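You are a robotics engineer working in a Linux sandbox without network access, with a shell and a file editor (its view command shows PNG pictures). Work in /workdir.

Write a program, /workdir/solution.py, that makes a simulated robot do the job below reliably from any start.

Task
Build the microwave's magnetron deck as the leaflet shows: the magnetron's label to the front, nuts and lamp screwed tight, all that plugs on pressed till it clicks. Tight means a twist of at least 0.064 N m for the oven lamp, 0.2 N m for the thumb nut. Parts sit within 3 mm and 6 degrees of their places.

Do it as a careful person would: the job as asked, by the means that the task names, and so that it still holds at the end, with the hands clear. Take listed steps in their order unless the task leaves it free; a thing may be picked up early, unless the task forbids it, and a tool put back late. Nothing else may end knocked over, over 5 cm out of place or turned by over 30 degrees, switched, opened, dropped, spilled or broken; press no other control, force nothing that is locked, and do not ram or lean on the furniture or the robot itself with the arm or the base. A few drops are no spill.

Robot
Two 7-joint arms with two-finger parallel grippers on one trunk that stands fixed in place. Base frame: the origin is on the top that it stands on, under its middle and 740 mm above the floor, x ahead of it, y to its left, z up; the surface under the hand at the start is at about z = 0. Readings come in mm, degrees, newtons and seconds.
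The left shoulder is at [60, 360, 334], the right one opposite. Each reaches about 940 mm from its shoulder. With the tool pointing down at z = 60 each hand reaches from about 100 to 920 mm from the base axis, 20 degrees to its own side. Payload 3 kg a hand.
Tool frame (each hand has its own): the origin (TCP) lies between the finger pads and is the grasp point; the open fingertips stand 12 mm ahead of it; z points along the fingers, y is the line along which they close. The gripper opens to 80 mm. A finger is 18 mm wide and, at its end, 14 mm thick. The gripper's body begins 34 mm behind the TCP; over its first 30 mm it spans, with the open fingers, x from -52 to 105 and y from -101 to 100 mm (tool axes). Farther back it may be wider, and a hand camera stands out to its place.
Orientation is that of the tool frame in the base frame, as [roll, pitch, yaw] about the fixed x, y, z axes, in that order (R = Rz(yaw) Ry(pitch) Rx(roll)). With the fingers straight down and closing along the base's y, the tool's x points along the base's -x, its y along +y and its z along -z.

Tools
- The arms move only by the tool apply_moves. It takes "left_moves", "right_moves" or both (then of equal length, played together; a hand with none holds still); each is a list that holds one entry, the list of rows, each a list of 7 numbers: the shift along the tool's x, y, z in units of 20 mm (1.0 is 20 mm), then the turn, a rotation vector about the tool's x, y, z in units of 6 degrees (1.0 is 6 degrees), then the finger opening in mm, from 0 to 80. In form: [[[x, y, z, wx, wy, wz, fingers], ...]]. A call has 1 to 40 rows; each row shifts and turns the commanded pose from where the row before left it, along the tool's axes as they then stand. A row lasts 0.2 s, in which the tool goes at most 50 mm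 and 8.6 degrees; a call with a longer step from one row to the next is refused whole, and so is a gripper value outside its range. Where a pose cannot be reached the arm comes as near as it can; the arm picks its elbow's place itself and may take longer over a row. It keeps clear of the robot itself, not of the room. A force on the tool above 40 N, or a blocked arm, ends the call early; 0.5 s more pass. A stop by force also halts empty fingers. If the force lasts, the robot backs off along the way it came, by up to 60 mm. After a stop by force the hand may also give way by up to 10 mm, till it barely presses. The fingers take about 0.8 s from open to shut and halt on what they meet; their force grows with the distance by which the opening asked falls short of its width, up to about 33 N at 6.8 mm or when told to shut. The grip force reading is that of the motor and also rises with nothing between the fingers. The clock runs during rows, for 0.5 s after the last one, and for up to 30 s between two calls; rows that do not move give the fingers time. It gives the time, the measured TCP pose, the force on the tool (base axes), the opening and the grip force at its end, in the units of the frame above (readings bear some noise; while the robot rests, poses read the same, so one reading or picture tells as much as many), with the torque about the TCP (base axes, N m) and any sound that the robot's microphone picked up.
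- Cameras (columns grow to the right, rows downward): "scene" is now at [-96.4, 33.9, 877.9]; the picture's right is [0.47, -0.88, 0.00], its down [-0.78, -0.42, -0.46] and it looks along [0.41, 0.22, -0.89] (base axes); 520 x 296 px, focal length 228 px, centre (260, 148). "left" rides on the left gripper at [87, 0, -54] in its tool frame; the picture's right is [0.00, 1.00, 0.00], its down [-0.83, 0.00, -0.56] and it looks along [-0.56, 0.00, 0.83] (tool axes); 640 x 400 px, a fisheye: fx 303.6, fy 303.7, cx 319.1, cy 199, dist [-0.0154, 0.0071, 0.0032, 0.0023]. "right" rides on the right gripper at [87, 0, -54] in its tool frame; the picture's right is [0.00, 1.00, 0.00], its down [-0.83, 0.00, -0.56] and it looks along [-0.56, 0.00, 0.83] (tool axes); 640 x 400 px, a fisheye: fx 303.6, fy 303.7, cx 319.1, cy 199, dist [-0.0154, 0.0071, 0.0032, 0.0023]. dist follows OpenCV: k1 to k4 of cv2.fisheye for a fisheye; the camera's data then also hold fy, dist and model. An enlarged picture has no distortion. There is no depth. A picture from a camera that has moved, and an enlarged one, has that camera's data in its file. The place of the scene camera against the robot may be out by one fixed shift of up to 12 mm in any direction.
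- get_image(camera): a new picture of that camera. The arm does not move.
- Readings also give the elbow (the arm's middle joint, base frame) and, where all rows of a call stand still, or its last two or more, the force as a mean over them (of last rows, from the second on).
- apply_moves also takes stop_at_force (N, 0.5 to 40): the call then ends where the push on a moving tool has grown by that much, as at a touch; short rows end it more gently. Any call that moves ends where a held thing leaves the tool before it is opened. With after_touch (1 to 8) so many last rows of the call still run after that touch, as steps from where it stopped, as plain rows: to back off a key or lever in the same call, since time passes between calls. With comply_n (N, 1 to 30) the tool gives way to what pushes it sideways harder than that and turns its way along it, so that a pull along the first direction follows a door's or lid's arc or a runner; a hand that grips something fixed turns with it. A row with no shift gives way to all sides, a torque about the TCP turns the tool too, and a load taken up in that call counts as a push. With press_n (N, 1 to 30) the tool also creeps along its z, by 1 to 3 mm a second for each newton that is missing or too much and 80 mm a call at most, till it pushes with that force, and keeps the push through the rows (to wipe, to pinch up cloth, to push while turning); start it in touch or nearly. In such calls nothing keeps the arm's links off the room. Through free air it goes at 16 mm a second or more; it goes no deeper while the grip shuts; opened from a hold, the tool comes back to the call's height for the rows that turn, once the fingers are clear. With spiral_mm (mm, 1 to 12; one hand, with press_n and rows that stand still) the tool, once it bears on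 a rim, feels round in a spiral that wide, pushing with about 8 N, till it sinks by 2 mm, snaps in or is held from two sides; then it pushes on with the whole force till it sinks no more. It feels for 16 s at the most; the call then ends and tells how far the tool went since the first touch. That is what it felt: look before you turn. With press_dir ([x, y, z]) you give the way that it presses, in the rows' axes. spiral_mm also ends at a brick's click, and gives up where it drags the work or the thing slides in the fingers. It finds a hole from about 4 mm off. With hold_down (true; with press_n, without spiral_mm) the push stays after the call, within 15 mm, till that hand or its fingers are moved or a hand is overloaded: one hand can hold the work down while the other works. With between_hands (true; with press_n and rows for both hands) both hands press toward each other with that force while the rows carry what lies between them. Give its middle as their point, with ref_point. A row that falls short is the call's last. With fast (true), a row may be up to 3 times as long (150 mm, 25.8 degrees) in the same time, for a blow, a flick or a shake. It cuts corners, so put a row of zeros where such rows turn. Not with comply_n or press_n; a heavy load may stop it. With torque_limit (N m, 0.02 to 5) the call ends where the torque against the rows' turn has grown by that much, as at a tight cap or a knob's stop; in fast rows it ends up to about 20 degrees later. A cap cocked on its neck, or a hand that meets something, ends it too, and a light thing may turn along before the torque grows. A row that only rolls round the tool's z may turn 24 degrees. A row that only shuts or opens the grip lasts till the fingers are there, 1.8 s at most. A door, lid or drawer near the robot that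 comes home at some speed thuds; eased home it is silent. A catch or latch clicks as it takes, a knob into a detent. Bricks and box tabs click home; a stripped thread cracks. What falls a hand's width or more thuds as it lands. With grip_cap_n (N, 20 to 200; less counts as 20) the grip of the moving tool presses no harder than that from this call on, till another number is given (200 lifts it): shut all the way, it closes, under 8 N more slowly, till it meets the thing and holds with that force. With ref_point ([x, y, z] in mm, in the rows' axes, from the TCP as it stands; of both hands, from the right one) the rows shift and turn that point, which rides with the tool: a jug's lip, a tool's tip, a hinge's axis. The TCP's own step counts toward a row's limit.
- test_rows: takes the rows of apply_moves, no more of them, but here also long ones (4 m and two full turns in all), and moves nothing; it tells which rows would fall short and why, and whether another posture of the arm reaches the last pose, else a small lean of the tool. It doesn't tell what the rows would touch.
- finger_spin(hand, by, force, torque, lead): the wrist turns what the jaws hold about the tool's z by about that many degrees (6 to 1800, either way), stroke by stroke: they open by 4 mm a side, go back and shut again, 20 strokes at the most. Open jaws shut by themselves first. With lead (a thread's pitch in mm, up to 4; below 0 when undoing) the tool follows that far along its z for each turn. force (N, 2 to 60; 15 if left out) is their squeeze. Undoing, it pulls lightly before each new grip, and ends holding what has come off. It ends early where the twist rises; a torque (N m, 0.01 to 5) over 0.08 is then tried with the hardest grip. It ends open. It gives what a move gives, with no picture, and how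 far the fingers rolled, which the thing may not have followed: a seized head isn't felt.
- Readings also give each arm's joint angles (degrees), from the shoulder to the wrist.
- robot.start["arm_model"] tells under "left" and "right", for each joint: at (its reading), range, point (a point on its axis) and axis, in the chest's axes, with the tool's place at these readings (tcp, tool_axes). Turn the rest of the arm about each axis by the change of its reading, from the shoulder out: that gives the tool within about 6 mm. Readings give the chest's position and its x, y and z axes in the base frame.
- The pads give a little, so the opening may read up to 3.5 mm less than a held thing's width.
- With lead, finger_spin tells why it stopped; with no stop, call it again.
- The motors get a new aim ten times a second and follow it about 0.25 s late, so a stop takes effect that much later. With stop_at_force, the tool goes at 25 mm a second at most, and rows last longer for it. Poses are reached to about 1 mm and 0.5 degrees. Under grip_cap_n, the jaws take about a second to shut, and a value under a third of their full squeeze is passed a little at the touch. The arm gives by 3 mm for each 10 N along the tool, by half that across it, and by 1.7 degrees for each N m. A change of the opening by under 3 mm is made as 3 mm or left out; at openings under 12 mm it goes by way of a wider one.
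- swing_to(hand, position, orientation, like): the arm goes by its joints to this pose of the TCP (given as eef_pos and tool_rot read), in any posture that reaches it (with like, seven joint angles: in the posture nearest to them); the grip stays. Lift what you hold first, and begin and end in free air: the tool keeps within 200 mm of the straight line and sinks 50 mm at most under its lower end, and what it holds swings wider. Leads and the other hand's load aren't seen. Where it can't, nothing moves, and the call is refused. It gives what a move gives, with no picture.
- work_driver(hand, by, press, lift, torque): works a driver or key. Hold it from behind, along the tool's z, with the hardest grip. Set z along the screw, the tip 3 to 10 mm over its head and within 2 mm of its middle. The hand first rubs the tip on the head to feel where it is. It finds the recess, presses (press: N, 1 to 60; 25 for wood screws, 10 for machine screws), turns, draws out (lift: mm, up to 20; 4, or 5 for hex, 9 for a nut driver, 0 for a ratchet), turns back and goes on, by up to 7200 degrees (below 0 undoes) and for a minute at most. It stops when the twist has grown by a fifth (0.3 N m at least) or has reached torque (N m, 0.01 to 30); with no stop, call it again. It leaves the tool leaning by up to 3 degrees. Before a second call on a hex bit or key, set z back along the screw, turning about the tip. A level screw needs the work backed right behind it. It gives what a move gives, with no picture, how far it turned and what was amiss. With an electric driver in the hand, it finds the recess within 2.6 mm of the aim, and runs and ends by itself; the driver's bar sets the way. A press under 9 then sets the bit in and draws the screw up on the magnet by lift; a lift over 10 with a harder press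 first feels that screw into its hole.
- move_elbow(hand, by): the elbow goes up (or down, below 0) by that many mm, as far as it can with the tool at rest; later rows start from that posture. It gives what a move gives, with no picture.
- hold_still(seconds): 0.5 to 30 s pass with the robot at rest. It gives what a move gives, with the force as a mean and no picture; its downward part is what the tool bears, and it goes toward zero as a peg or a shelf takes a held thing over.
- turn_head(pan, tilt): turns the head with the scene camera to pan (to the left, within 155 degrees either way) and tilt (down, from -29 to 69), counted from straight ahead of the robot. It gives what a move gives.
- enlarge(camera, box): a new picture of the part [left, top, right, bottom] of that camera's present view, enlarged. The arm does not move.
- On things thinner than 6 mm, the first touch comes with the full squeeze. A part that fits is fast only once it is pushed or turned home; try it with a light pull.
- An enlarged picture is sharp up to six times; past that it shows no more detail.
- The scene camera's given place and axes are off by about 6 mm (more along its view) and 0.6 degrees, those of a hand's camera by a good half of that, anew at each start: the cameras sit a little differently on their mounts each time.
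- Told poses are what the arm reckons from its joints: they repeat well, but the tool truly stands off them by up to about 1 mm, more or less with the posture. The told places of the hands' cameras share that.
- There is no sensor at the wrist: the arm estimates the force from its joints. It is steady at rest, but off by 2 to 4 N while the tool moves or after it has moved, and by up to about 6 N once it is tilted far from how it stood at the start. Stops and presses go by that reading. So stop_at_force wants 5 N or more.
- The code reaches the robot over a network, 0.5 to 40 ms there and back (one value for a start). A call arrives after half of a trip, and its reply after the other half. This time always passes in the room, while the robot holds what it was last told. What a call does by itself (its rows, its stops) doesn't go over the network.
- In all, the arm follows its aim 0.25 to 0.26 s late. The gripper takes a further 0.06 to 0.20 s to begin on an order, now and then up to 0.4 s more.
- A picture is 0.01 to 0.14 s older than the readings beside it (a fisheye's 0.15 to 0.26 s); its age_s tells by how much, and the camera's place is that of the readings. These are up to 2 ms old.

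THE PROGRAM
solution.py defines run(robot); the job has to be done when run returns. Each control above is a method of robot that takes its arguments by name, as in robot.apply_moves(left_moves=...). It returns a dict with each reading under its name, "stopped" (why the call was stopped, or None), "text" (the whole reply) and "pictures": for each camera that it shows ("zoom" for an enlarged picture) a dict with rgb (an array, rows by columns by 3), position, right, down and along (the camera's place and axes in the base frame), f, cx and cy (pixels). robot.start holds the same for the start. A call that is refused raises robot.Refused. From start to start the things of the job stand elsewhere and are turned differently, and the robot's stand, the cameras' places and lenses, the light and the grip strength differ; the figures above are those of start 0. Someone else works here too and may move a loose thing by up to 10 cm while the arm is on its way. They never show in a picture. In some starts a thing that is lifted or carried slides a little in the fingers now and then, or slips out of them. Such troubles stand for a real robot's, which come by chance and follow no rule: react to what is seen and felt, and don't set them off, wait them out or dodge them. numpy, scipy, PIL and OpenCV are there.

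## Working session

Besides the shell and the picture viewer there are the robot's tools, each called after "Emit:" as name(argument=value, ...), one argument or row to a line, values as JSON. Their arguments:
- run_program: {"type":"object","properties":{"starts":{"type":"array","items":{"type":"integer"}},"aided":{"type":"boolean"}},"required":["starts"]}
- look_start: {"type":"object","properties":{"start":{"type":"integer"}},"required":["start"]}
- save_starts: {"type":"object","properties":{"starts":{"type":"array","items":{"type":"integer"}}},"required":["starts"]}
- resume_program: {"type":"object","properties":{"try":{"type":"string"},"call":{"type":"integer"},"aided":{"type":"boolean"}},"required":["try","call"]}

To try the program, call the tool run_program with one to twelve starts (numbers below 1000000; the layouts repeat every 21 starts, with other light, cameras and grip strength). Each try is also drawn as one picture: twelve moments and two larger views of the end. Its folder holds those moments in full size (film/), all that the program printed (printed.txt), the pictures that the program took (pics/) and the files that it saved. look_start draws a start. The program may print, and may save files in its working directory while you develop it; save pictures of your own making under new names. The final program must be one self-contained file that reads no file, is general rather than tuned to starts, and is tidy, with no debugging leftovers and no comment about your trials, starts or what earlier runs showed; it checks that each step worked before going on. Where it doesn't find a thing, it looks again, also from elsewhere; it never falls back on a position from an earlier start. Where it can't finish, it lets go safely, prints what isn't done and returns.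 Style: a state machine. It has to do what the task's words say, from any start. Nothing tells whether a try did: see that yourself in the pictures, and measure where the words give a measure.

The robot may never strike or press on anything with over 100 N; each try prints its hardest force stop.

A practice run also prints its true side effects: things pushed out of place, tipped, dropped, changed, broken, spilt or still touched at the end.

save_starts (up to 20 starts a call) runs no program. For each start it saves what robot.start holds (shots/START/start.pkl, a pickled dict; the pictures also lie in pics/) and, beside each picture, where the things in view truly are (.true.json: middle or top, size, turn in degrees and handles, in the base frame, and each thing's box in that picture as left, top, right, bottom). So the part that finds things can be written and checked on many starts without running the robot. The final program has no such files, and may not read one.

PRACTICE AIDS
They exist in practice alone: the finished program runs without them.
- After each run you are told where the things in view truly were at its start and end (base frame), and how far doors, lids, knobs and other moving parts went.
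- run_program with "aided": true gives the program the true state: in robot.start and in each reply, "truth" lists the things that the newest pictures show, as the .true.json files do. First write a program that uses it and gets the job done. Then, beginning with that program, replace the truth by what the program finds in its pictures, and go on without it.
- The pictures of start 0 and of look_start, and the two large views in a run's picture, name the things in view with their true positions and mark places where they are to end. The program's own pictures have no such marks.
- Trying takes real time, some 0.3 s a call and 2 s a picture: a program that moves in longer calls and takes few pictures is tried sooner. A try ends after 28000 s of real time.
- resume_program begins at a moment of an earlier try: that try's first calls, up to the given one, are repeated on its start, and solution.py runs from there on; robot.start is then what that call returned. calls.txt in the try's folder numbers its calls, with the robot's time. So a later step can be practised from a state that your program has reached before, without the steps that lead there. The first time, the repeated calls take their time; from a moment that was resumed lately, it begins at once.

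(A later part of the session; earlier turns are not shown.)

```bash
cd /workdir/dev; cat src/c_fit.py src/c_search.py
```

```text
# ---------------------------------------------------------------------------
# Pictures, and fitting shapes to their edges
# ---------------------------------------------------------------------------

def in_sight(eye, points, things, balls=np.zeros((0, 4))):
    """Which of the points can be seen from the eye past the things and balls."""
    rays, lengths = unit(points - eye), np.linalg.norm(points - eye, axis=1)[:, None]

    def near(centres, radii):
        offsets = centres - eye
        along = rays @ offsets.T
        nearest = np.clip(along, 0, lengths)
        return (offsets ** 2).sum(1) + nearest * (nearest - 2 * along) < radii ** 2

    seen = ~near(balls[:, :3], balls[:, 3]).any(1)
    if things:
        close = near(np.array([t.middle for t in things]), np.array([t.kind.shape.radius for t in things]))
        for thing, test in zip(things, close.T):
            test = test & seen
            if test.any():
                back = inv(thing.pose)
                seen[test] = ~thing.kind.shape.hides(move(back, eye), move(back, points[test]), slack=-0.3)
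    return seen


@lru_cache(maxsize=24)
def smoothed(view, level):
    image = view.rgb.astype(np.float32)
    if level:
        image = cv2.resize(image, None, fx=0.5 ** level, fy=0.5 ** level, interpolation=cv2.INTER_AREA)
    return cv2.GaussianBlur(image, (0, 0), 0.7 if level else 0.9)


class View:
    """An enlarged (pinhole) picture. `pose` is the camera's; `cover` and `balls` are what of the robot blocks it."""

    def __init__(self, picture, hand):
        self.hand = hand
        axes = np.column_stack([picture['right'], picture['down'], picture['along']])
        self.told = frame(picture['position'], Rotation.from_matrix(axes).as_matrix())
        self.rgb = np.ascontiguousarray(picture['rgb'])
        self.f = float(picture['f'])
        self.middle = np.array([picture['cx'], picture['cy']], float) - 0.5
        self.size = np.array(self.rgb.shape[1::-1])
        self.cover, self.balls = [], np.zeros((0, 4))
        self.slop = 0.6

    @property
    def pose(self):
        return self.told @ self.hand.correction

    def pixels(self, points):
        """Points in the camera's frame to pixels."""
        return points[..., :2] / np.maximum(points[..., 2:], 1.0) * self.f + self.middle

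    def project(self, points):
        return self.pixels(move(inv(self.pose), points))

    def inside(self, pixels, border=2):
        return ((pixels > border) & (pixels < self.size - 1 - border)).all(-1)

    def cast(self, pixels, height):
        """Where the rays of these pixels meet the level plane at `height`."""
        flat = (np.asarray(pixels, float) - self.middle) / self.f
        rays = np.concatenate([flat, np.ones(flat.shape[:-1] + (1,))], -1) @ self.pose[:3, :3].T
        return self.pose[:3, 3] + rays * ((height - self.pose[2, 3]) / np.minimum(rays[..., 2], -1e-3))[..., None]

    def clear(self, points, others=(), own=None):
        """Which points in the base frame lie in the picture with nothing in front of them but `own`."""
        seen = self.inside(self.project(points))
        if seen.any():
            things = [thing for thing in (*self.cover, *others) if thing is not own]
            seen[seen] = in_sight(self.pose[:3, 3], points[seen], things, self.balls)
        return seen

    def edge_offsets(self, pixels, normals, reach):
        """Up to three colour edges along each normal: their offsets in pixels, and their strengths."""
        level = int(np.clip(np.ceil(np.log2(reach / 9)), 0, 3))
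        zoom = 2 ** level
        steps = np.arange(-np.ceil(reach / zoom) - 2, np.ceil(reach / zoom) + 3)
        line = (pixels[:, None] + 0.5) / zoom - 0.5 + steps[:, None] * normals[:, None]
        along = normals[:, None, ::-1] * [1.5, -1.5]
        profile = sum(cv2.remap(smoothed(self, level), (line + k * along).astype(np.float32), None, cv2.INTER_LINEAR,
                                borderMode=cv2.BORDER_REPLICATE) for k in (-1, 0, 1)) / 3
        slope = np.linalg.norm(profile[:, 2:] - profile[:, :-2], axis=2) / 2
        before, here, after = slope[:, :-2], slope[:, 1:-1], slope[:, 2:]
        strength = np.where((here >= before) & (here > after) & (here > 2.0), here, 0)
        place = steps[2:-2] + (before - after) / np.minimum(2 * (before - 2 * here + after), -1e-6)
        best = np.argsort(-strength, axis=1)[:, :3]
        strength = np.take_along_axis(strength, best, 1)
        return np.where(strength > 0, np.take_along_axis(place, best, 1) * zoom, 0), strength


class Play:
    """An unknown small motion: none, give or take so many mm along and degrees about each axis."""

    def __init__(self, mm, degrees):
        self.spread = np.r_[np.broadcast_to(mm, 3), np.broadcast_to(degrees, 3)].astype(float)
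        self.pose = np.eye(4)

    def offset(self):
        return np.r_[self.pose[:3, 3], np.degrees(cv2.Rodrigues(self.pose[:3, :3])[0][:, 0])]

    def change(self, step):
        self.pose = frame(self.pose[:3, 3] + step[:3], turn(step[3:])[:3, :3] @ self.pose[:3, :3])


def product(path):
    return reduce(np.matmul, [getattr(link, 'pose', link) for link in path])


class Sighting:
    """One shape in one picture. `path` is the poses and plays that lead from the camera to the shape."""

    def __init__(self, view, shape, path, others=(), own=None):
        self.view, self.shape, self.path, self.others, self.own = view, shape, path, others, own

    def search(self, reach):
        """Samples the shape's visible edges, and finds the picture's edges within `reach` mm of them."""
        view, relative = self.view, product(self.path)
        points, tangents, weights = self.shape.contour(inv(relative)[:3, 3])
        local = move(relative, points)
        seen = view.clear(move(view.pose, local), self.others, self.own)
        self.share = weights[seen].sum() / max(weights.sum(), 1e-9)
        self.points, self.weights = points[seen], weights[seen]
        self.pixels = view.pixels(local[seen])
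        ahead = view.pixels(move(relative, self.points + 0.1 * tangents[seen]))
        self.normals = unit(ahead - self.pixels)[:, ::-1] * [1, -1]
        self.reach = max(2.5, reach * view.f / max(move(relative, self.shape.centre)[2], 50))
        self.offsets = self.strength = np.zeros((0, 3))
        if seen.any():
            self.offsets, self.strength = view.edge_offsets(self.pixels, self.normals, self.reach)

    def equations(self):
        """Misses in pixels, their weights, and how they change with each play."""
        relative, levers = np.eye(4), {}
        for link in self.path:
            if isinstance(link, Play):
                levers[link] = relative @ frame(link.pose[:3, 3])
            relative = relative @ getattr(link, 'pose', link)
        points = move(relative, self.points)
        misses = self.offsets - ((self.view.pixels(points) - self.pixels) * self.normals).sum(1)[:, None]
        merit = np.sqrt(self.strength) / (1 + (misses / (0.35 * self.reach)) ** 2)
        rows, best = np.arange(len(points)), merit.argmax(1)
        misses, strength = misses[rows, best], self.strength[rows, best]
        self.agree = np.maximum(0, 1 - (misses / self.reach) ** 2) ** 2 / (1 + (misses / (0.3 * self.reach)) ** 2)
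        self.agree *= strength / (strength + 4)
        pull = np.column_stack([self.normals, -(self.normals * points[:, :2]).sum(1) / points[:, 2]])
        pull *= self.view.f / points[:, 2:]
        changes = {play: np.hstack([pull @ lever[:3, :3], np.radians(np.cross(points - lever[:3, 3], pull)) @ lever[:3, :3]])
                   for play, lever in levers.items()}
        return misses, self.agree * self.weights, changes


def adjust(sightings, reaches):
    """Sets the plays so that the shapes lie on the pictures' edges; returns the share of their edges that do."""
    plays = list({link: None for sighting in sightings for link in sighting.path if isinstance(link, Play)})
    columns = {play: np.arange(6) + 6 * index for index, play in enumerate(plays)}
    stiffness = np.concatenate([play.spread for play in plays]) ** -2
    for reach in reaches:
        for sighting in sightings:
            sighting.search(reach)
        for _ in range(4):
            matrix, vector = np.diag(stiffness), -stiffness * np.concatenate([play.offset() for play in plays])
            for sighting in sightings:
                misses, weights, changes = sighting.equations()
                used = np.concatenate([columns[play] for play in changes])
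                change = np.hstack(list(changes.values()))
                weights = weights / (0.5 * sighting.reach) ** 2
                matrix[np.ix_(used, used)] += change.T @ (change * weights[:, None])
                vector[used] += change.T @ (misses * weights)
            for play, step in zip(plays, np.linalg.solve(matrix, vector).reshape(-1, 6)):
                play.change(step)
    return agreement(sightings)


def agreement(sightings):
    return float(sum(s.agree @ s.weights for s in sightings) / max(sum(s.weights.sum() for s in sightings), 1e-9))


def loosened(thing, mm, degrees):
    """The path to a thing that may be off by so much along and about the base's axes."""
    return [frame(thing.middle), Play(mm, degrees), frame(-thing.middle) @ thing.pose]


def camera_path(view):
    return [Play(view.slop, view.slop / 8), inv(view.pose)]


def refine(thing, views, others, reaches, mm=(6, 6, 3), degrees=(8, 8, 15)):
    """The thing laid on its edges in the views, and its sightings."""
    path = loosened(thing, mm, degrees)
    sightings = [Sighting(view, thing.kind.shape, camera_path(view) + path, others, thing) for view in views]
    adjust(sightings, reaches)
    return Thing(thing.kind, product(path)), sightings


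def calibrate(views, deck, others, reaches):
    """Finds how the cameras truly sit on their hands, from the deck and the fingers; returns the deck."""
    mounts = {view.hand: Play(4, 0.5) for view in views}
    path = loosened(deck, (8, 8, 0.2), (0.05, 0.05, 3))
    sightings = []
    for view in views:
        mount, fingers = mounts[view.hand], view.cover[0]
        sightings += [Sighting(view, deck.kind.shape, [mount, Play(0.25, 0.03), inv(view.pose)] + path, others),
                      Sighting(view, fingers.kind.shape, [mount, inv(view.pose) @ fingers.pose], own=fingers)]
    agreed = adjust(sightings, reaches)
    for hand, mount in mounts.items():
        hand.correction = hand.correction @ inv(mount.pose)
    return Thing(deck.kind, product(path)), agreed


# ---------------------------------------------------------------------------
# Finding things by colour and shape
# ---------------------------------------------------------------------------

COLOURS = ('black', 'iron', 'metal', 'white', 'brass', 'orange', 'red', 'teal', 'blue', 'mat')
ALIKE = {'black': ('black', 'iron'), 'white': ('white', 'metal')}
DIRECTIONS = [Z] + [move(turn(Z, azimuth + 15 * (row % 2)) @ turn(Y, slant), Z)
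                    for row, slant in enumerate((16, 30, 44, 58)) for azimuth in range(0, 360, 60 if row == 0 else 30)]


def ramp(values, zero, one):
    return np.clip((values - zero) / (one - zero), 0, 1)


def mat_colour(rgb):
    """The colour of the green mat in a picture, or None if little of it shows."""
    pixels = rgb[::6, ::6].reshape(-1, 3) + 4.0
    red, blue = np.log(pixels[:, [0, 2]] / pixels[:, 1:2]).T
    green = (-0.5 < red) & (red < -0.1) & (-0.4 < blue) & (blue < -0.02) & (pixels[:, 1] > 60)
    return np.median(pixels[green], axis=0) if green.mean() > 0.15 else None


@lru_cache(maxsize=20)
def colour_maps(view):
    """For each colour, how well each pixel shows it (0 to 255), judged against the mat."""
    logs = np.log((cv2.GaussianBlur(view.rgb, (0, 0), 0.8) + np.float32(4)) / view.hand.mat.astype(np.float32))
    red, blue, light = logs[..., 0] - logs[..., 1], logs[..., 2] - logs[..., 1], logs.max(-1)
    grey = ramp(red, 0.06, 0.14) * ramp(red, 0.42, 0.32) * ramp(blue, -0.15, -0.05) * ramp(blue, 0.32, 0.22)
    plain = ramp(red, -0.3, -0.15) * ramp(red, 0.5, 0.35) * ramp(blue, -0.35, -0.2) * ramp(blue, 0.42, 0.28)
    maps = (np.maximum(grey * ramp(light, -0.15, -0.45), plain * ramp(light, -0.9, -1.3)),
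            grey * ramp(light, -1.1, -0.7), grey * ramp(light, -0.6, -0.2), grey * ramp(light, -0.35, 0.1),
            ramp(blue, -0.15, -0.35) * ramp(red, 0.72, 0.6), ramp(red, 0.5, 0.65) * ramp(blue, -0.15, -0.3),
            ramp(red, 0.7, 0.95) * ramp(blue, -0.35, -0.2), ramp(red, -0.15, -0.3) * ramp(blue, 0.33, 0.22),
            ramp(blue, 0.28, 0.42), ramp(np.hypot(red, blue), 0.14, 0.07))
    return (np.array(maps) * 255).astype(np.uint8)


def fill(mask, view, points):
    local = move(inv(view.pose), points)
    if local[:, 2].max() > 10:
        pixels = np.clip(view.pixels(local[local[:, 2] > 10]), -5000, 5000)
        cv2.fillConvexPoly(mask, cv2.convexHull(pixels.round().astype(np.int32)), 1)


@lru_cache(maxsize=20)
def robot_mask(view):
    mask = np.zeros(view.rgb.shape[:2], np.uint8)
    for thing in view.cover:
        for solid in thing.kind.shape.solids:
            fill(mask, view, move(thing.pose, solid.corners))
    for *centre, radius in view.balls:
        fill(mask, view, centre + radius * np.vstack([DIRECTIONS[-24:], -np.array(DIRECTIONS[-24:]), X, -X, Y, -Y])
             @ align(unit(centre - view.pose[:3, 3]), Z)[:3, :3] * 1.12)
    return mask


def taken(view, known, key):
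    """The pixels that can't show a new thing of the key colour: the robot, and what is known to be there."""
    mask = robot_mask(view).copy()
    for thing in known:
        for solid in thing.kind.shape.solids:
            if not thing.kind.flat or solid.colour not in ('metal', 'blue', None) or solid.colour in ALIKE.get(key, (key,)):
                fill(mask, view, move(thing.pose, solid.corners + np.sign(solid.corners - solid.centre) * solid.rounding))
    return cv2.dilate(mask, np.ones((3, 3), np.uint8))


@cache
def template(kind, rest):
    """Points of a resting thing as seen from above, and a ring around it: their places and colours, each point's
    share in its colour, and each colour's share in the whole."""
    shape, pose = kind.shape, kind.resting(kind.downs[rest])
    points, normals, solids = (part[:2500] for part in shape.faces)
    shown = np.zeros(len(points))
    for direction in np.array(DIRECTIONS[:19:2]) @ pose[:3, :3]:
        shown += np.maximum(normals @ direction, 0) * ~shape.hides(direction * 2000, points, slack=0.02, owner=solids)
    named = np.array([solid.colour or '' for solid in shape.solids])[solids]
    rows = []
    named[(named == 'mirror') & (normals @ pose[2, :3] > 0.7)] = 'metal'
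    for index, colour in enumerate(COLOURS):
        own = np.flatnonzero((named == colour) & (shown > 0.5))
        if len(own):
            area = shown[own].sum()
            own = own[:36]
            rows.append(np.column_stack([move(pose, points[own]), np.full(len(own), index),
                                         shown[own] / shown[own].sum() * area ** 0.5]))
    main = max(rows, key=lambda group: group[:, 4].sum())[0, 3]
    rows = np.vstack(rows)
    rows[:, 4] *= 0.75 / rows[:, 4].sum()
    corners = move(pose, shape.corners)
    height = corners[:, 2].max()
    hull = corners[ConvexHull(corners[:, :2]).vertices, :2]
    hull = np.vstack([hull, hull[:1]])
    way = np.r_[0, np.cumsum(np.linalg.norm(np.diff(hull, axis=0), axis=1))]
    ring = np.column_stack([np.interp(np.linspace(0, way[-1], 24, endpoint=False), way, side) for side in hull.T])
    outward = unit(np.roll(ring, -1, 0) - np.roll(ring, 1, 0))[:, ::-1] * [1, -1]
    ring = np.column_stack([ring + outward * (4 + 0.15 * min(height, 60)), np.tile([min(height, 60) / 2, ~int(main), 0.25 / 24], (24, 1))])
    rows = np.vstack([rows, ring])
    groups = rows[:, 4:] * (rows[:, 3:4] == np.unique(rows[:, 3]))
    return rows[:, :3], rows[:, 3].astype(int), (groups / groups.sum(0)).astype(np.float32), groups.sum(0)


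class Evidence:
    """What one picture has to say about a thing of one kind, leaving out what is known already."""

    def __init__(self, view, kind, known):
        self.view, self.kind = view, kind
        self.maps = colour_maps(view)
        self.free = 1 - taken(view, known, kind.key)
        self.free[[0, -1]] = self.free[:, [0, -1]] = 0
        self.lens = np.column_stack([view.f * X, view.f * Y, [*view.middle + 0.5, 1]]) @ inv(view.pose)[:3]

    def seeds(self):
        """Middles of the patches of the kind's key colour that are of a likely size."""
        patches = ((self.maps[COLOURS.index(self.kind.key)] > 128) & self.free).astype(np.uint8)
        _, _, sizes, middles = cv2.connectedComponentsWithStats(cv2.morphologyEx(patches, cv2.MORPH_OPEN, np.ones((2, 2))))
        places = self.view.cast(middles[1:], self.kind.shape.centre[2])
        areas = sizes[1:, cv2.CC_STAT_AREA] * (np.linalg.norm(places - self.view.pose[:3, 3], axis=1) / self.view.f) ** 2
        return middles[1:][areas > self.kind.key_area]

    def share(self, places):
        """The share of the places that are in sight, weighted by how large they show."""
        distance = np.linalg.norm(places.mean(0) - self.view.pose[:3, 3])
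        return self.read(np.zeros((1, 3)), places, np.zeros(1, int))[1].mean() * self.view.f / distance

    def read(self, points, places, colours):
        """How well the points, shifted to each of the places, show their colours; and whether they are in sight."""
        column, row, depth = ((points @ self.lens[k, :3]).astype(np.float32)[..., None, :]
                              + (places @ self.lens[k, :3] + self.lens[k, 3]).astype(np.float32)[:, None] for k in range(3))
        width, height = self.view.size.tolist()
        depth = np.maximum(depth, 1)
        flat = (row / depth).clip(0, height - 1).astype(np.int32) * width + (column / depth).clip(0, width - 1).astype(np.int32)
        match = self.maps.take(flat + np.maximum(colours, ~colours).astype(np.int32) * self.free.size)
        free = self.free.take(flat)
        return ((match ^ ((colours < 0) * 255).astype(np.uint8)) * free).astype(np.float32) / 255, free.astype(np.float32)

    def scores(self, rest, yaws, places):
        """Summed match, and summed weight in sight, of the resting thing for each yaw at each place."""
        points, colours, weights, _ = template(self.kind, rest)
        match, free = self.read(points @ about_z(np.radians(yaws)).swapaxes(1, 2), places, colours)
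        return match @ weights, free @ weights


def pooled(evidence, rest, yaws, places):
    match, weight = np.sum([e.scores(rest, yaws, places) for e in evidence], axis=0)
    shares = template(evidence[0].kind, rest)[3] + 0.15
    return np.exp(np.log(0.05 + 0.95 * match / (weight + 0.15)) @ shares / shares.sum())


def grid(count, step):
    steps = np.arange(-count, count + 1) * step
    return np.array(list(itertools.product(steps, steps, [0.0])))


def guesses(kind, evidence, allowed, yaws=None):
    """Resting poses that fit the colours: (score, thing), best first."""
    radius, found, tried = kind.shape.radius, [], []
    for first in evidence:
        eye = first.view.pose[:3, 3]
        for seed, rest in itertools.product(first.seeds(), range(len(kind.downs))):
            points, colours, weights, _ = template(kind, rest)
            mark = (weights.sum(1) * (colours == COLOURS.index(kind.key))) @ points
            spot = first.view.cast(seed, mark[2] + 4)
            if not allowed(spot) or any(r == rest and np.linalg.norm(spot - p) < radius / 5 for r, p in tried):
                continue
            tried.append((rest, spot))
            turns = np.arange(0, kind.period(kind.downs[rest]), 12.0) if yaws is None else yaws
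            places = spot - Z * (mark[2] + 4) + grid(6, (radius / 2 + np.linalg.norm(mark[:2])) / 6)
            places[:, 2] = 0 if kind.flat else 4
            seeing = [first] + sorted((e for e in evidence if e is not first), key=lambda e: -e.share(places))[:3]
            seeing = [e for e in seeing if e is first or e.share(places)]
            table = pooled(seeing if kind.flat else [first], rest, turns, places)
            best = table.max(1)
            peaks = np.flatnonzero((best >= np.roll(best, 1)) & (best >= np.roll(best, -1)) & (best > max(0.4, 0.85 * best.max())))
            for peak in peaks[np.argsort(-best[peaks])][:4]:
                place, yaw = places[table[peak].argmax()], turns[peak]
                if not kind.flat:
                    ray = (place + Z * mark[2] - eye) / (place[2] + mark[2] - eye[2])
                    trials = place + np.arange(-4, 37, 4)[:, None] * ray
                    place = trials[(pooled(seeing, rest, [yaw], trials)[0] - trials[:, 2] / 2000).argmax()]
                for step in (radius / 14, radius / 40):
                    near, trials = yaw + np.arange(-1, 2) * 70 * step / radius, place + grid(2, step)
                    fine = pooled(seeing, rest, near, trials)
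                    row, column = np.unravel_index(fine.argmax(), fine.shape)
                    yaw, place = near[row], trials[column]
                found.append((fine.max() - 0.02 * rest, Thing(kind, frame(place) @ turn(Z, yaw) @ kind.resting(kind.downs[rest]))))
    return sorted(found, key=lambda entry: -entry[0])


def colour_fit(thing, evidence):
    """How well the thing's visible faces show their colours."""
    shape = thing.kind.shape
    points, normals, solids = (part[:500] for part in shape.faces)
    colours = np.array([COLOURS.index(s.colour) if s.colour in COLOURS else -1 for s in shape.solids])[solids]
    groups = colours[:, None] == np.unique(colours[colours >= 0])
    total = weight = 0.0
    for each in evidence:
        eye = move(inv(thing.pose), each.view.pose[:3, 3])
        facing = np.maximum((unit(eye - points) * normals).sum(1), 0) * ~shape.hides(eye, points, 0.02, solids)
        match, free = each.read(move(thing.pose, points), np.zeros((1, 3)), np.maximum(colours, 0))
        total, weight = total + (facing * match[0]) @ groups, weight + (facing * free[0]) @ groups
    return float(np.exp(np.average(np.log(0.03 + total / (weight + 1e-6)), weights=weight ** 0.5 + 1e-9)))


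def best_views(thing, views, others, count=3):
    points = move(thing.pose, thing.kind.shape.outline)
    worth = [view.clear(points, others, thing).mean() * view.f / np.linalg.norm(thing.middle - view.pose[:3, 3]) for view in views]
    return [views[k] for k in np.argsort(worth)[::-1][:count] if worth[k] > 0.2 * max(worth)]


def overlap(a, b):
    points = move(inv(a.pose) @ b.pose, b.kind.shape.faces[0][:200])
    return (a.kind.shape.distance(points, 5) < 1).mean() > 0.15


def narrowing(first, last):
    return np.geomspace(first, last, 2 + int(np.log(first / last) / 0.36))


def detect(kind, views, known, allowed, count=1, yaws=None, finest=1.5, hints=()):
    """Up to `count` things of this kind that the views show, besides the known things: (quality, thing) each.

    `hints` are things to try first."""
    evidence = [Evidence(view, kind, known) for view in views]
    fitted, starts, tries = [], [], 2 + 4 * len(kind.downs)
    ranked = guesses(kind, evidence, allowed, yaws)
    for score, guess in [(1, hint) for hint in hints] + ranked:
        if len(starts) >= tries * count or ranked and score < 0.75 * ranked[0][0]:
            break
        near = [other for other in starts if np.linalg.norm(other.middle - guess.middle) < kind.shape.radius]
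        seeing = best_views(guess, views, known)
        if not seeing or len(near) > 0.8 * tries or any(kind.same(guess.pose, other.pose, kind.shape.radius / 4, 11) for other in near):
            continue
        starts.append(guess)
        thing, sightings = refine(guess, seeing, known, narrowing(2.5 + kind.shape.radius / 10, finest), *kind.slack)
        quality = agreement(sightings) * colour_fit(thing, [e for e in evidence if e.view in seeing]) ** 0.5
        fitted.append(((quality - 0.15) * np.mean([s.weights.sum() for s in sightings]) ** 0.6, quality, thing))
    chosen = []
    for _, quality, thing in sorted(fitted, key=lambda entry: -entry[0]):
        rivals = [other for other in known + [t for _, t in chosen] if other.kind.flat == kind.flat]
        if len(chosen) < count and quality > 0.24 and not any(overlap(other, thing) for other in rivals):
            chosen.append((quality, thing))
    return chosen


def find_leaflet(views, known, deck):
    """The leaflet stands behind the deck and faces the robot."""
    places = deck.middle * [1, 1, 0] + [320, 0, 0] + grid(14, 10)
    place = places[pooled([Evidence(view, LEAFLET, known) for view in views], 0, [-90], places)[0].argmax()]
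    fits = []
    for sideways in range(-150, 151, 30):
        guess = Thing(LEAFLET, shift(place[0], deck.middle[1] + sideways) @ turn(Z, -90) @ LEAFLET.resting(-Z))
        leaflet, sightings = refine(guess, best_views(guess, views, known), known, narrowing(25, 4), *LEAFLET.slack)
        fits.append((agreement(sightings), leaflet))
    return max(fits, key=lambda entry: entry[0])
```

```bash
cd /workdir/dev; cat src/d_arm.py src/e_body.py
```

```text
# ---------------------------------------------------------------------------
# The arms: kinematics and bulk
# ---------------------------------------------------------------------------

UPPER_ARM, ELBOW, FOREARM, WRIST, REACH = 316.0, 82.5, 384.0, 88.0, 207.0
LINKS = ((0, 0, 0), (0, -90, 0), (0, 90, UPPER_ARM), (ELBOW, 90, 0), (-ELBOW, -90, FOREARM), (0, 90, 0),
         (WRIST, 90, REACH))
JOINT_ZEROS = np.array([0, 0, 0, 0, 0, 180.0, 0])
JOINT_SENSES = {'left': np.array([-1, 1, -1, -1, -1, -1, -1]), 'right': np.array([1, 1, 1, -1, 1, -1, 1])}
HALF_TURN = np.diag([-1.0, -1.0, 1.0])
TWISTS = {degrees: turn(X, degrees)[:3, :3] for degrees in (-90, 0, 90)}

# Balls that cover the arm: link (-1 is the foot, 6 the tool), middle in that link's frame, radius.
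ARM_BALLS = np.array([
    (-1, -85, 0, -290, 80), (-1, -5, 45, -310, 62), (-1, -5, -45, -310, 62), (-1, 0, 0, -250, 74),
    (0, 0, 0, -170, 64), (0, 0, -35, -85, 66), (0, 0, -65, 0, 68), (1, 0, 0, 0, 62), (1, 0, 0, 65, 68),
    (1, 0, -80, 45, 76), (2, 0, 0, -165, 68), (2, 0, 0, -95, 62), (2, 45, 35, -40, 62),
    (3, 0, 0, -52, 64), (3, 0, 0, 52, 64), (3, -50, 45, 30, 62), (4, 0, 0, -275, 62), (4, 0, 15, -215, 60),
    (4, 0, 62, -160, 42), (4, 0, 85, -110, 38), (4, 0, 88, -55, 44), (4, 0, 72, 0, 58),
    (5, 0, 0, -5, 54), (5, 88, 28, 0, 56), (5, 88, -25, 0, 54), (6, 0, 0, -128, 52), (6, 55, 0, -125, 38),
    (6, -55, 0, -125, 38), (6, 95, 0, -64, 28), (6, 55, 0, -82, 26), (6, -38, 0, -60, 28),
    *[(6, 0, y, z, 32) for y in (-80, -40, 0, 40, 80) for z in (-55, -86)],
    *[(6, 0, y, -8, 23) for y in (-48, -24, 0, 24, 48)]], float)
FOOT, TRUNK, FOREARM_BALLS, OUTER_ARM, HAND_BALLS = slice(0, 5), slice(0, 13), slice(16, 20), slice(19, None), slice(28, None)


def about_z(radians):
    cosine, sine = np.cos(radians), np.sin(radians)
    axes = np.zeros(np.shape(radians) + (3, 3))
    axes[..., 0, 0], axes[..., 0, 1], axes[..., 1, 0], axes[..., 1, 1], axes[..., 2, 2] = cosine, -sine, sine, cosine, 1
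    return axes


class Arm:
    """Joint angles are in degrees, as the robot reads them."""

    def __init__(self, side, limits):
        self.shoulder = np.array([60.0, 360.0 if side == 'left' else -360.0, 334.0])
        self.senses = JOINT_SENSES[side]
        self.low, self.high = np.array(limits, float).T

    def links(self, joints):
        """Origins and axes of the foot and the seven links; the last is the tool."""
        joints = np.radians(np.asarray(joints, float) * self.senses + JOINT_ZEROS)
        origins = [np.broadcast_to(self.shoulder, joints.shape[:-1] + (3,))]
        axes = [np.broadcast_to(np.eye(3), joints.shape[:-1] + (3, 3))]
        for index, (sideways, degrees, along) in enumerate(LINKS):
            turned = axes[-1] @ TWISTS[degrees] @ about_z(joints[..., index])
            origins.append(origins[-1] + axes[-1][..., 0] * sideways + turned[..., 2] * along)
            axes.append(turned)
        axes[-1] = axes[-1] @ HALF_TURN
        return np.stack(origins, -2), np.stack(axes, -3)

    def tool(self, joints):
        origins, axes = self.links(joints)
        return frame(origins[-1], axes[-1])

    def balls(self, joints, table=ARM_BALLS):
        """Middles and radii of the balls that cover the arm."""
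        origins, axes = self.links(joints)
        link = table[:, 0].astype(int) + 1
        centres = origins[..., link, :] + (axes[..., link, :, :] @ table[:, 1:4, None])[..., 0]
        return np.concatenate([centres, np.broadcast_to(table[:, 4:], centres.shape[:-1] + (1,))], -1)

    def postures(self, pose, step=3.0):
        """The joint angles that reach the pose, for the last joint in steps over its range."""
        last = np.radians(np.arange(self.low[6], self.high[6], step) * self.senses[6])
        sixth_axes = pose[:3, :3] @ HALF_TURN @ about_z(-last) @ TWISTS[-90]
        wrist = pose[:3, 3] - self.shoulder - REACH * pose[:3, 2] - WRIST * sixth_axes[..., 0]
        upper, lower = np.hypot(UPPER_ARM, ELBOW), np.hypot(FOREARM, ELBOW)
        found = []
        with np.errstate(invalid='ignore'):
            fourth = (np.arccos((upper ** 2 + lower ** 2 - (wrist ** 2).sum(-1)) / (2 * upper * lower))
                      + np.arctan2(UPPER_ARM, ELBOW) + np.arctan2(FOREARM, ELBOW) - 2 * np.pi)
            across = ELBOW - ELBOW * np.cos(fourth) - UPPER_ARM * np.sin(fourth)
            along = ELBOW * np.sin(fourth) - UPPER_ARM * np.cos(fourth) - FOREARM
            back = -np.einsum('nji,nj->ni', sixth_axes, wrist)
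            lean = np.arcsin(back[:, 2] / across)
            for fifth in (lean, np.pi - lean):
                sixth = np.arctan2(along, across * np.cos(fifth)) - np.arctan2(back[:, 1], back[:, 0])
                outer = TWISTS[90] @ about_z(fourth) @ TWISTS[-90] @ about_z(fifth) @ TWISTS[90] @ about_z(sixth)
                inner = sixth_axes @ outer.swapaxes(1, 2)
                for sign in BOTH:
                    found.append(np.column_stack([np.arctan2(sign * inner[:, 1, 2], sign * inner[:, 0, 2]),
                                                  sign * np.arccos(np.clip(inner[:, 2, 2], -1, 1)),
                                                  np.arctan2(sign * inner[:, 2, 1], -sign * inner[:, 2, 0]),
                                                  fourth, fifth, sixth, last]))
            middle = (self.low + self.high) / 2
            joints = ((np.degrees(np.vstack(found)) - JOINT_ZEROS) * self.senses - middle + 180) % 360 - 180 + middle
            return joints[self.margin(joints) > 3]

    def margin(self, joints):
        return np.minimum(joints - self.low, self.high - joints).min(-1)

    def strain(self, joints):
        """How awkward a posture is: near a joint's end, stretched out, or with the arm wrung."""
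        room = np.minimum(joints - self.low, self.high - joints)
        return (4 * np.exp(-room / 7).sum(-1) + 4 * np.exp((28 - joints[..., 3]) / 10)
                + ((joints[..., [0, 2, 4]] / [110, 130, 90]) ** 2).sum(-1))

    def nearest(self, pose, joints):
        """The posture for this pose that follows on from `joints`, or None."""
        found = self.postures(pose, 1.5)
        if not len(found):
            return None
        return found[np.argmin(((found - joints) ** 2).sum(1) + 30 * self.strain(found))]


CAMERA = frame((87, 0, -54), np.column_stack([Y, np.cross(unit((-0.5612, 0, 0.8277)), Y), unit((-0.5612, 0, 0.8277))]))
TIP = 12.25


@cache
def gripper_boxes(opening):
    """Low and high corners of the boxes that make up the gripper, in the tool's frame."""
    boxes = [((-21, -102, -107), (21, 102, -34)), ((-53, -17, -80), (-20, 17, -42)), ((74, -14, -81), (112, 14, -46)),
             ((20, -10, -100), (80, 10, -64)), ((-88, -50, -160), (88, 50, -107))]
    for half, inner, outer, back, front in ((6.4, 0, 14.4, 0, TIP), (8.8, 0, 14.4, -5.5, 9.8), (9.3, 8.4, 19, -11, -5.5),
                                            (10, 11, 22.6, -17, -11), (10.5, 12.5, 26, -34, -17)):
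        boxes += [((-half, opening / 2 + inner, back), (half, opening / 2 + outer, front)),
                  ((-half, -opening / 2 - outer, back), (half, -opening / 2 - inner, front))]
    return np.array(boxes, float)


@cache
def gripper_corners(opening):
    boxes = gripper_boxes(opening)
    return np.where(list(itertools.product((False, True), repeat=3)), boxes[:, :1], boxes[:, 1:]).reshape(-1, 3)


@cache
def fingers_at(opening):
    solids = []
    outline = [(x * side, z) for side in BOTH for x, z in ((8.8, -5.5), (8.8, 9.3), (6.3, 11.8))]
    for side in BOTH:
        for colour, inner, outer in (('black', 0, 9.5), ('metal', 9.5, 14.35)):
            solids.append(Solid([(x, side * (opening / 2 + y), z) for x, z in outline for y in (inner, outer)], colour))
        sections = ((8.8, 8.4, 16, -5.5), (10.5, 18.5, 26, -23), (10.5, 12.5, 26, -34))
        solids.append(Solid([(x * k, side * (opening / 2 + y), z) for x, *ys, z in sections for y in ys for k in BOTH],
                            weight=0))
    return Kind('fingers', Shape(solids + [box(40, 202, (-105, -34), weight=0)], 0.7))


# ---------------------------------------------------------------------------
# What stands in the way
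# ---------------------------------------------------------------------------

def box_distance(offsets):
    """Signed distance from a box, given how far a point lies outside its sides along each axis."""
    outside = np.maximum(offsets, 0)
    return np.sqrt(np.einsum('...k,...k', outside, outside)) + np.minimum(offsets.max(-1), 0)


class Room:
    """The things as rough boxes, and the other arm, against which a whole arm with its load is checked."""

    def __init__(self, things, arm, other, load=None):
        self.arm, self.other = arm, other
        self.table = ARM_BALLS if load is None else np.vstack([ARM_BALLS, [(6, *point, 6) for point in load]])
        self.radii = self.table[:, 4]
        blocks = [(thing.pose @ pose, half) for thing in things for pose, half in thing.kind.shape.blocks]
        self.axes = np.hstack([pose[:3, :3] for pose, _ in blocks]).astype(np.float32)
        self.centres = np.concatenate([pose[:3, 3] @ pose[:3, :3] for pose, _ in blocks]).astype(np.float32)
        self.halves = np.concatenate([half for _, half in blocks]).astype(np.float32)

    def clearance(self, joints, with_hand=True):
        """The least room around the arm, for each posture."""
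        centres = self.arm.balls(np.atleast_2d(joints), self.table)[..., :3]

        def between(part, others, radii):
            own = centres[:, part]
            squares = (own ** 2).sum(-1)[..., None] + (others ** 2).sum(-1)[..., None, :] - 2 * own @ others.swapaxes(-1, -2)
            return (np.sqrt(np.maximum(squares, 0)) - self.radii[part, None] - radii).min((1, 2))

        moving = slice(TRUNK.stop - 3, None if with_hand else HAND_BALLS.start - 3)
        offsets = np.abs(centres[:, moving].astype(np.float32) @ self.axes - self.centres) - self.halves
        things = box_distance(offsets.reshape(*offsets.shape[:2], -1, 3)).min(-1)
        return np.min([(np.minimum(things, centres[:, moving, 2]) - self.radii[moving]).min(1),
                       between(slice(FOOT.stop, None), self.other[:, :3], self.other[:, 3]),
                       between(OUTER_ARM, centres[:, TRUNK], self.radii[TRUNK]) + 10,
                       between(HAND_BALLS, centres[:, FOREARM_BALLS], self.radii[FOREARM_BALLS]) + 20], axis=0)

    def passes(self, start, end, margin):
        """Whether the straight way between two postures keeps the margin, or what its ends have of it."""
        count = 3 + int((np.abs(end - start) @ [8, 8, 6, 6, 3, 3, 1.5]) / 25)
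        room = self.clearance(np.linspace(start, end, count))
        steps = np.arange(count)
        return bool((room >= np.minimum(margin, np.minimum(room[0] + 2 * steps, room[-1] + 2 * steps[::-1])) - 1).all())

    def route(self, start, end, margin, random):
        """Postures by way of which the arm gets from start to end, or None."""
        if self.passes(start, end, margin):
            return [end]
        raised = np.array([0, -25, 0, 130, 0, 75, 0])
        for spread in (20, 45, 70):
            stops = start + (end - start) * random.uniform(-0.1, 1.1, (400, 1))
            stops += (raised - stops) * [0, 1, 1, 1, 1, 1, 0] * random.uniform(0, spread / 60, (400, 1))
            stops += random.normal(0, spread, (400, 7)) * random.uniform(0.1, 0.8, (400, 1))
            stops = stops[self.arm.margin(stops) > 6]
            stops = np.vstack([start, end, stops[self.clearance(stops) > margin + 5][:120]])
            lengths = np.linalg.norm((stops[:, None] - stops) * [1.5, 1.5, 1.2, 1.2, 0.8, 0.8, 0.4], axis=2) + 15
            lengths[0, 1] = lengths[1, 0] = np.inf
            proven = set()
            for _ in range(250):
                before = dijkstra(lengths, indices=1, return_predecessors=True)[1]
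                if before[0] < 0:
                    break
                way = [0]
                while way[-1] != 1:
                    way.append(before[way[-1]])
                for a, b in itertools.pairwise(way):
                    if (a, b) not in proven and not self.passes(stops[a], stops[b], margin):
                        lengths[a, b] = lengths[b, a] = np.inf
                        break
                    proven.add((a, b))
                else:
                    return list(stops[way[1:]])
        return None


class Spot:
    """The things around one place in their true shapes, against which the gripper is checked."""

    def __init__(self, things, centre):
        points, planes = [np.zeros((1, 3))], [np.array([[0, 0, 1.0, 0]])]
        for thing in things:
            shape, local = thing.kind.shape, move(inv(thing.pose), centre)
            near = [s for s in shape.solids if s.distance(local) < 260]
            planes += [solid.planes @ inv(thing.pose) for solid in near]
            if near:
                points.append(move(thing.pose, shape.wires[np.linalg.norm(shape.wires - local, axis=1) < 260]))
        self.points = np.vstack(points).astype(np.float32)
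        self.planes = np.vstack(planes).astype(np.float32)
        self.firsts = np.cumsum([0] + [len(p) for p in planes[:-1]])

    def distance(self, points):
        heights = points.astype(np.float32) @ self.planes[:, :3].T + self.planes[:, 3]
        return np.maximum.reduceat(heights, self.firsts, axis=1).min(1)

    def clearance(self, pose, opening, cap=12.0):
        """The room around the fingers, and around the rest of the gripper."""
        boxes = gripper_boxes(opening)
        room = np.minimum(self.distance(move(pose, gripper_corners(opening))).reshape(len(boxes), -1).min(1), cap)
        if room.min() > 0:
            local = move(inv(pose).astype(np.float32), self.points)
            for group in (slice(0, 5), slice(5, None)):
                low, high = boxes[group, 0], boxes[group, 1]
                near = local[((local > low.min(0) - cap) & (local < high.max(0) + cap)).all(1)][:, None]
                room[group] = np.minimum(room[group], box_distance(np.maximum(low - near, near - high)).min(0, initial=cap))
        return room[5:].min(), room[:5].min()


# ---------------------------------------------------------------------------
# Moving and looking
# ---------------------------------------------------------------------------

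DOWN = turn(Y, 180)
WIDE = 80.0
MARGIN = 18.0
PARKED = np.array([0.0, -35, -70, 115, -30, 80, 19])
AIM = CAMERA @ turn(X, 8)


class Setback(Exception):
    """A step did not go as planned."""


def cheapest(options, rate, least=0.0):
    """The result with the lowest cost. Options are (first cost, option); `rate` gives (further cost, result) or None."""
    best = None
    for cost, option in sorted(options, key=lambda entry: entry[0]):
        if best and cost + least >= best[0]:
            break
        rated = rate(option)
        if rated and (best is None or cost + rated[0] < best[0]):
            best = (cost + rated[0], rated[1])
    return best


class Hand:
    def __init__(self, side, start):
        self.side = side
        self.arm = Arm(side, start['arm_model'][side]['range'])
        self.lens = {key: start['pictures'][side][key] for key in ('f', 'cx', 'cy')}
        self.correction = np.eye(4)
        self.mat = None
        self.asked = WIDE
        self.load = self.hold = None
        self.read(start)

    def read(self, reply):
        turned = Rotation.from_euler('xyz', reply[self.side + '_tool_rot'], degrees=True)
        self.pose = frame(reply[self.side + '_eef_pos'], turned.as_matrix())
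        self.joints = np.array(reply[self.side + '_joint angles'], float)
        self.opening = float(reply[self.side + '_opening'])
        self.force = np.array(reply[self.side + '_force'], float)
        self.torque = np.array(reply[self.side + '_torque'], float)
        if self.load:
            self.load.pose = self.pose @ self.hold


class Body:
    """The robot, and the things that it knows of."""

    def __init__(self, robot):
        self.robot = robot
        self.hands = [Hand(side, robot.start) for side in ('left', 'right')]
        self.active = self.hands[0]
        self.things = []
        self.heard = []
        self.random = np.random.default_rng(0)

    def call(self, control, **arguments):
        try:
            reply = getattr(self.robot, control)(**arguments)
        except self.robot.Refused as refusal:
            raise Setback(f'{control} was refused: {refusal}') from None
        if 'left_eef_pos' in reply:
            for hand in self.hands:
                hand.read(reply)
        return reply

    def known(self, kind):
        return [thing for thing in self.things if thing.kind is kind]

    def on_table(self, points, border=0.0):
        """Which points lie over the table. The leaflet stands in its middle, at the back."""
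        x, y, _ = np.moveaxis(move(inv(self.known(LEAFLET)[0].pose), points), -1, 0)
        return (np.abs(x) < 750 - border) & (y < np.where(np.abs(x) < 210, 10, 205) - border / 2) & (points[..., 0] > border - 110)

    def other(self, hand):
        return self.hands[hand is self.hands[0]]

    def room(self, hand, load=None, hold=None):
        """What the hand has to keep clear of once the other is parked."""
        if load is None:
            load, hold = hand.load, hand.hold
        other = self.other(hand)
        return Room([thing for thing in self.things if thing is not load], hand.arm, other.arm.balls(PARKED),
                    None if load is None else move(hold, load.kind.shape.outline))

    def travel(self, hand, goal):
        """Parks the other arm, and takes this one through free air to the posture."""
        other = self.other(hand)
        if np.abs(other.joints - PARKED).max() > 10:
            room = self.room(other)
            room.other = hand.arm.balls(hand.joints)
            self.swing(other, PARKED, room)
        self.active = hand
        self.swing(hand, goal, self.room(hand))

    def swing(self, hand, goal, room):
        way = room.route(hand.joints, goal, MARGIN, self.random)
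        if way is None:
            raise Setback('no free way for the arm')
        for start, end in zip([hand.joints, *way], way):
            count = int(np.ceil((np.abs(end - start) / [50, 50, 50, 50, 70, 70, 130]).max()))
            for joints in np.linspace(start, end, count + 1)[1:]:
                pose = hand.arm.tool(joints)
                reply = self.call('swing_to', hand=hand.side, position=pose[:3, 3].tolist(), like=joints.tolist(),
                                  orientation=Rotation.from_matrix(pose[:3, :3]).as_euler('xyz', degrees=True).tolist())
                if reply['stopped']:
                    raise Setback(f'the arm was stopped: {reply["stopped"]}')

    def glide(self, hand, *poses, step=30.0, degrees=7.0, **options):
        """Takes the tool straight from pose to pose, by at most `step` and `degrees` a row."""
        rows, here = [], hand.pose
        for pose in poses:
            distance, turned = gap(here, pose)
            count = max(1, int(np.ceil(max(distance / step, turned / degrees))))
            for a, b in itertools.pairwise(blend(here, pose, k / count) for k in range(count + 1)):
                change = inv(a) @ b
                rows.append([*(change[:3, 3] / 20).tolist(), *(rotvec(change) / 6).tolist(), float(hand.asked)])
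            here = pose
        for first in range(0, len(rows), 40):
            reply = self.call('apply_moves', **{hand.side + '_moves': [rows[first:first + 40]]}, **options)
            if reply['stopped']:
                break
        return reply

    def feel(self, hand, *poses):
        """Glides slowly through what should be free air."""
        reply = self.glide(hand, *poses, step=5, degrees=2, stop_at_force=10)
        if reply['stopped']:
            raise Setback(f'the hand met something: {reply["stopped"]}')

    def stay(self, hand, rows, **options):
        return self.call('apply_moves', **{hand.side + '_moves': [[[0.0] * 6 + [float(hand.asked)]] * rows]}, **options)

    def open_to(self, hand, opening, **options):
        hand.asked = opening
        return self.stay(hand, 2, **options)

    def picture(self, hand, points, border=0.15, slop=0.6):
        """An enlarged picture of the points by the hand's camera."""
        self.call('hold_still', seconds=0.5)
        local = move(inv(hand.pose @ CAMERA @ hand.correction), points)
        off_axis = np.arctan2(np.linalg.norm(local[:, :2], axis=1), local[:, 2])[:, None]
        pixels = unit(local[:, :2]) * off_axis * hand.lens['f'] + [hand.lens['cx'], hand.lens['cy']]
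        low, high = np.clip([pixels.min(0), pixels.max(0)], 0, [640, 400])
        half = int(np.clip((high - low).max() * (0.5 + border), 55, 165))
        column, row = np.clip((low + high) / 2, half, [640 - half, 400 - half]).astype(int).tolist()
        reply = self.call('enlarge', camera=hand.side, box=[column - half, row - half, column + half, row + half])
        view = View(reply['pictures']['zoom'], hand)
        view.slop = slop
        view.cover = [Thing(fingers_at(round(hand.opening, 1)), hand.pose)]
        if hand.load:
            view.cover.append(Thing(hand.load.kind, hand.load.pose))
        other = self.other(hand)
        view.balls = np.vstack([hand.arm.balls(hand.joints)[:OUTER_ARM.start], other.arm.balls(other.joints)])
        return view

    def look(self, points, distance, rate_direction, hands=None, border=0.15):
        """Takes a camera to where it sees the points best, and returns its picture.

        rate_direction gives the cost of looking from a direction (from the points to the eye).
        """
        target = (points.min(0) + points.max(0)) / 2
        sights, rooms = {}, {hand: self.room(hand) for hand in hands or self.hands}
        options = []
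        for index, direction in enumerate(DIRECTIONS):
            first = rate_direction(direction)
            for farther, roll in itertools.product((1.0, 1.4), range(0, 360, 30)):
                pose = frame(target + direction * distance * farther) @ align(Z, -direction) @ turn(Z, roll) @ inv(AIM)
                for hand in rooms:
                    outward = unit((pose[:3, 3] - hand.arm.shoulder) * [1, 1, 0])
                    awkward = 2 * (1 + pose[2, 2]) + 0.4 * (1 + pose[:3, 0] @ outward) + 0.8 * (hand is not self.active)
                    options.append((first + awkward + 3 * (farther - 1), (hand, pose, (index, farther))))

        def rate(option):
            hand, pose, key = option
            eye = move(pose, CAMERA[:3, 3])
            if key not in sights:
                sights[key] = in_sight(eye, points, [thing for thing in self.things if thing.kind is not UNKNOWN])
            postures = hand.arm.postures(pose, 5)
            costs = hand.arm.strain(postures) + np.abs(postures - hand.joints).mean(1) / 50
            for k in np.argsort(costs)[:5:2]:
                if rooms[hand].clearance(postures[k])[0] > MARGIN + 12:
                    balls = np.vstack([hand.arm.balls(postures[k])[:OUTER_ARM.start], rooms[hand].other])
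                    seen = sights[key] & in_sight(eye, points, (), balls)
                    return costs[k] + 10 * (1 - seen.mean()), (hand, postures[k])
            return None

        best = cheapest(options, rate, 2.0)
        if best is None:
            raise Setback('no place to look from')
        hand, joints = best[1]
        self.travel(hand, joints)
        if hand.asked != WIDE and not hand.load:
            self.open_to(hand, WIDE)
        return self.picture(hand, points, border)
```

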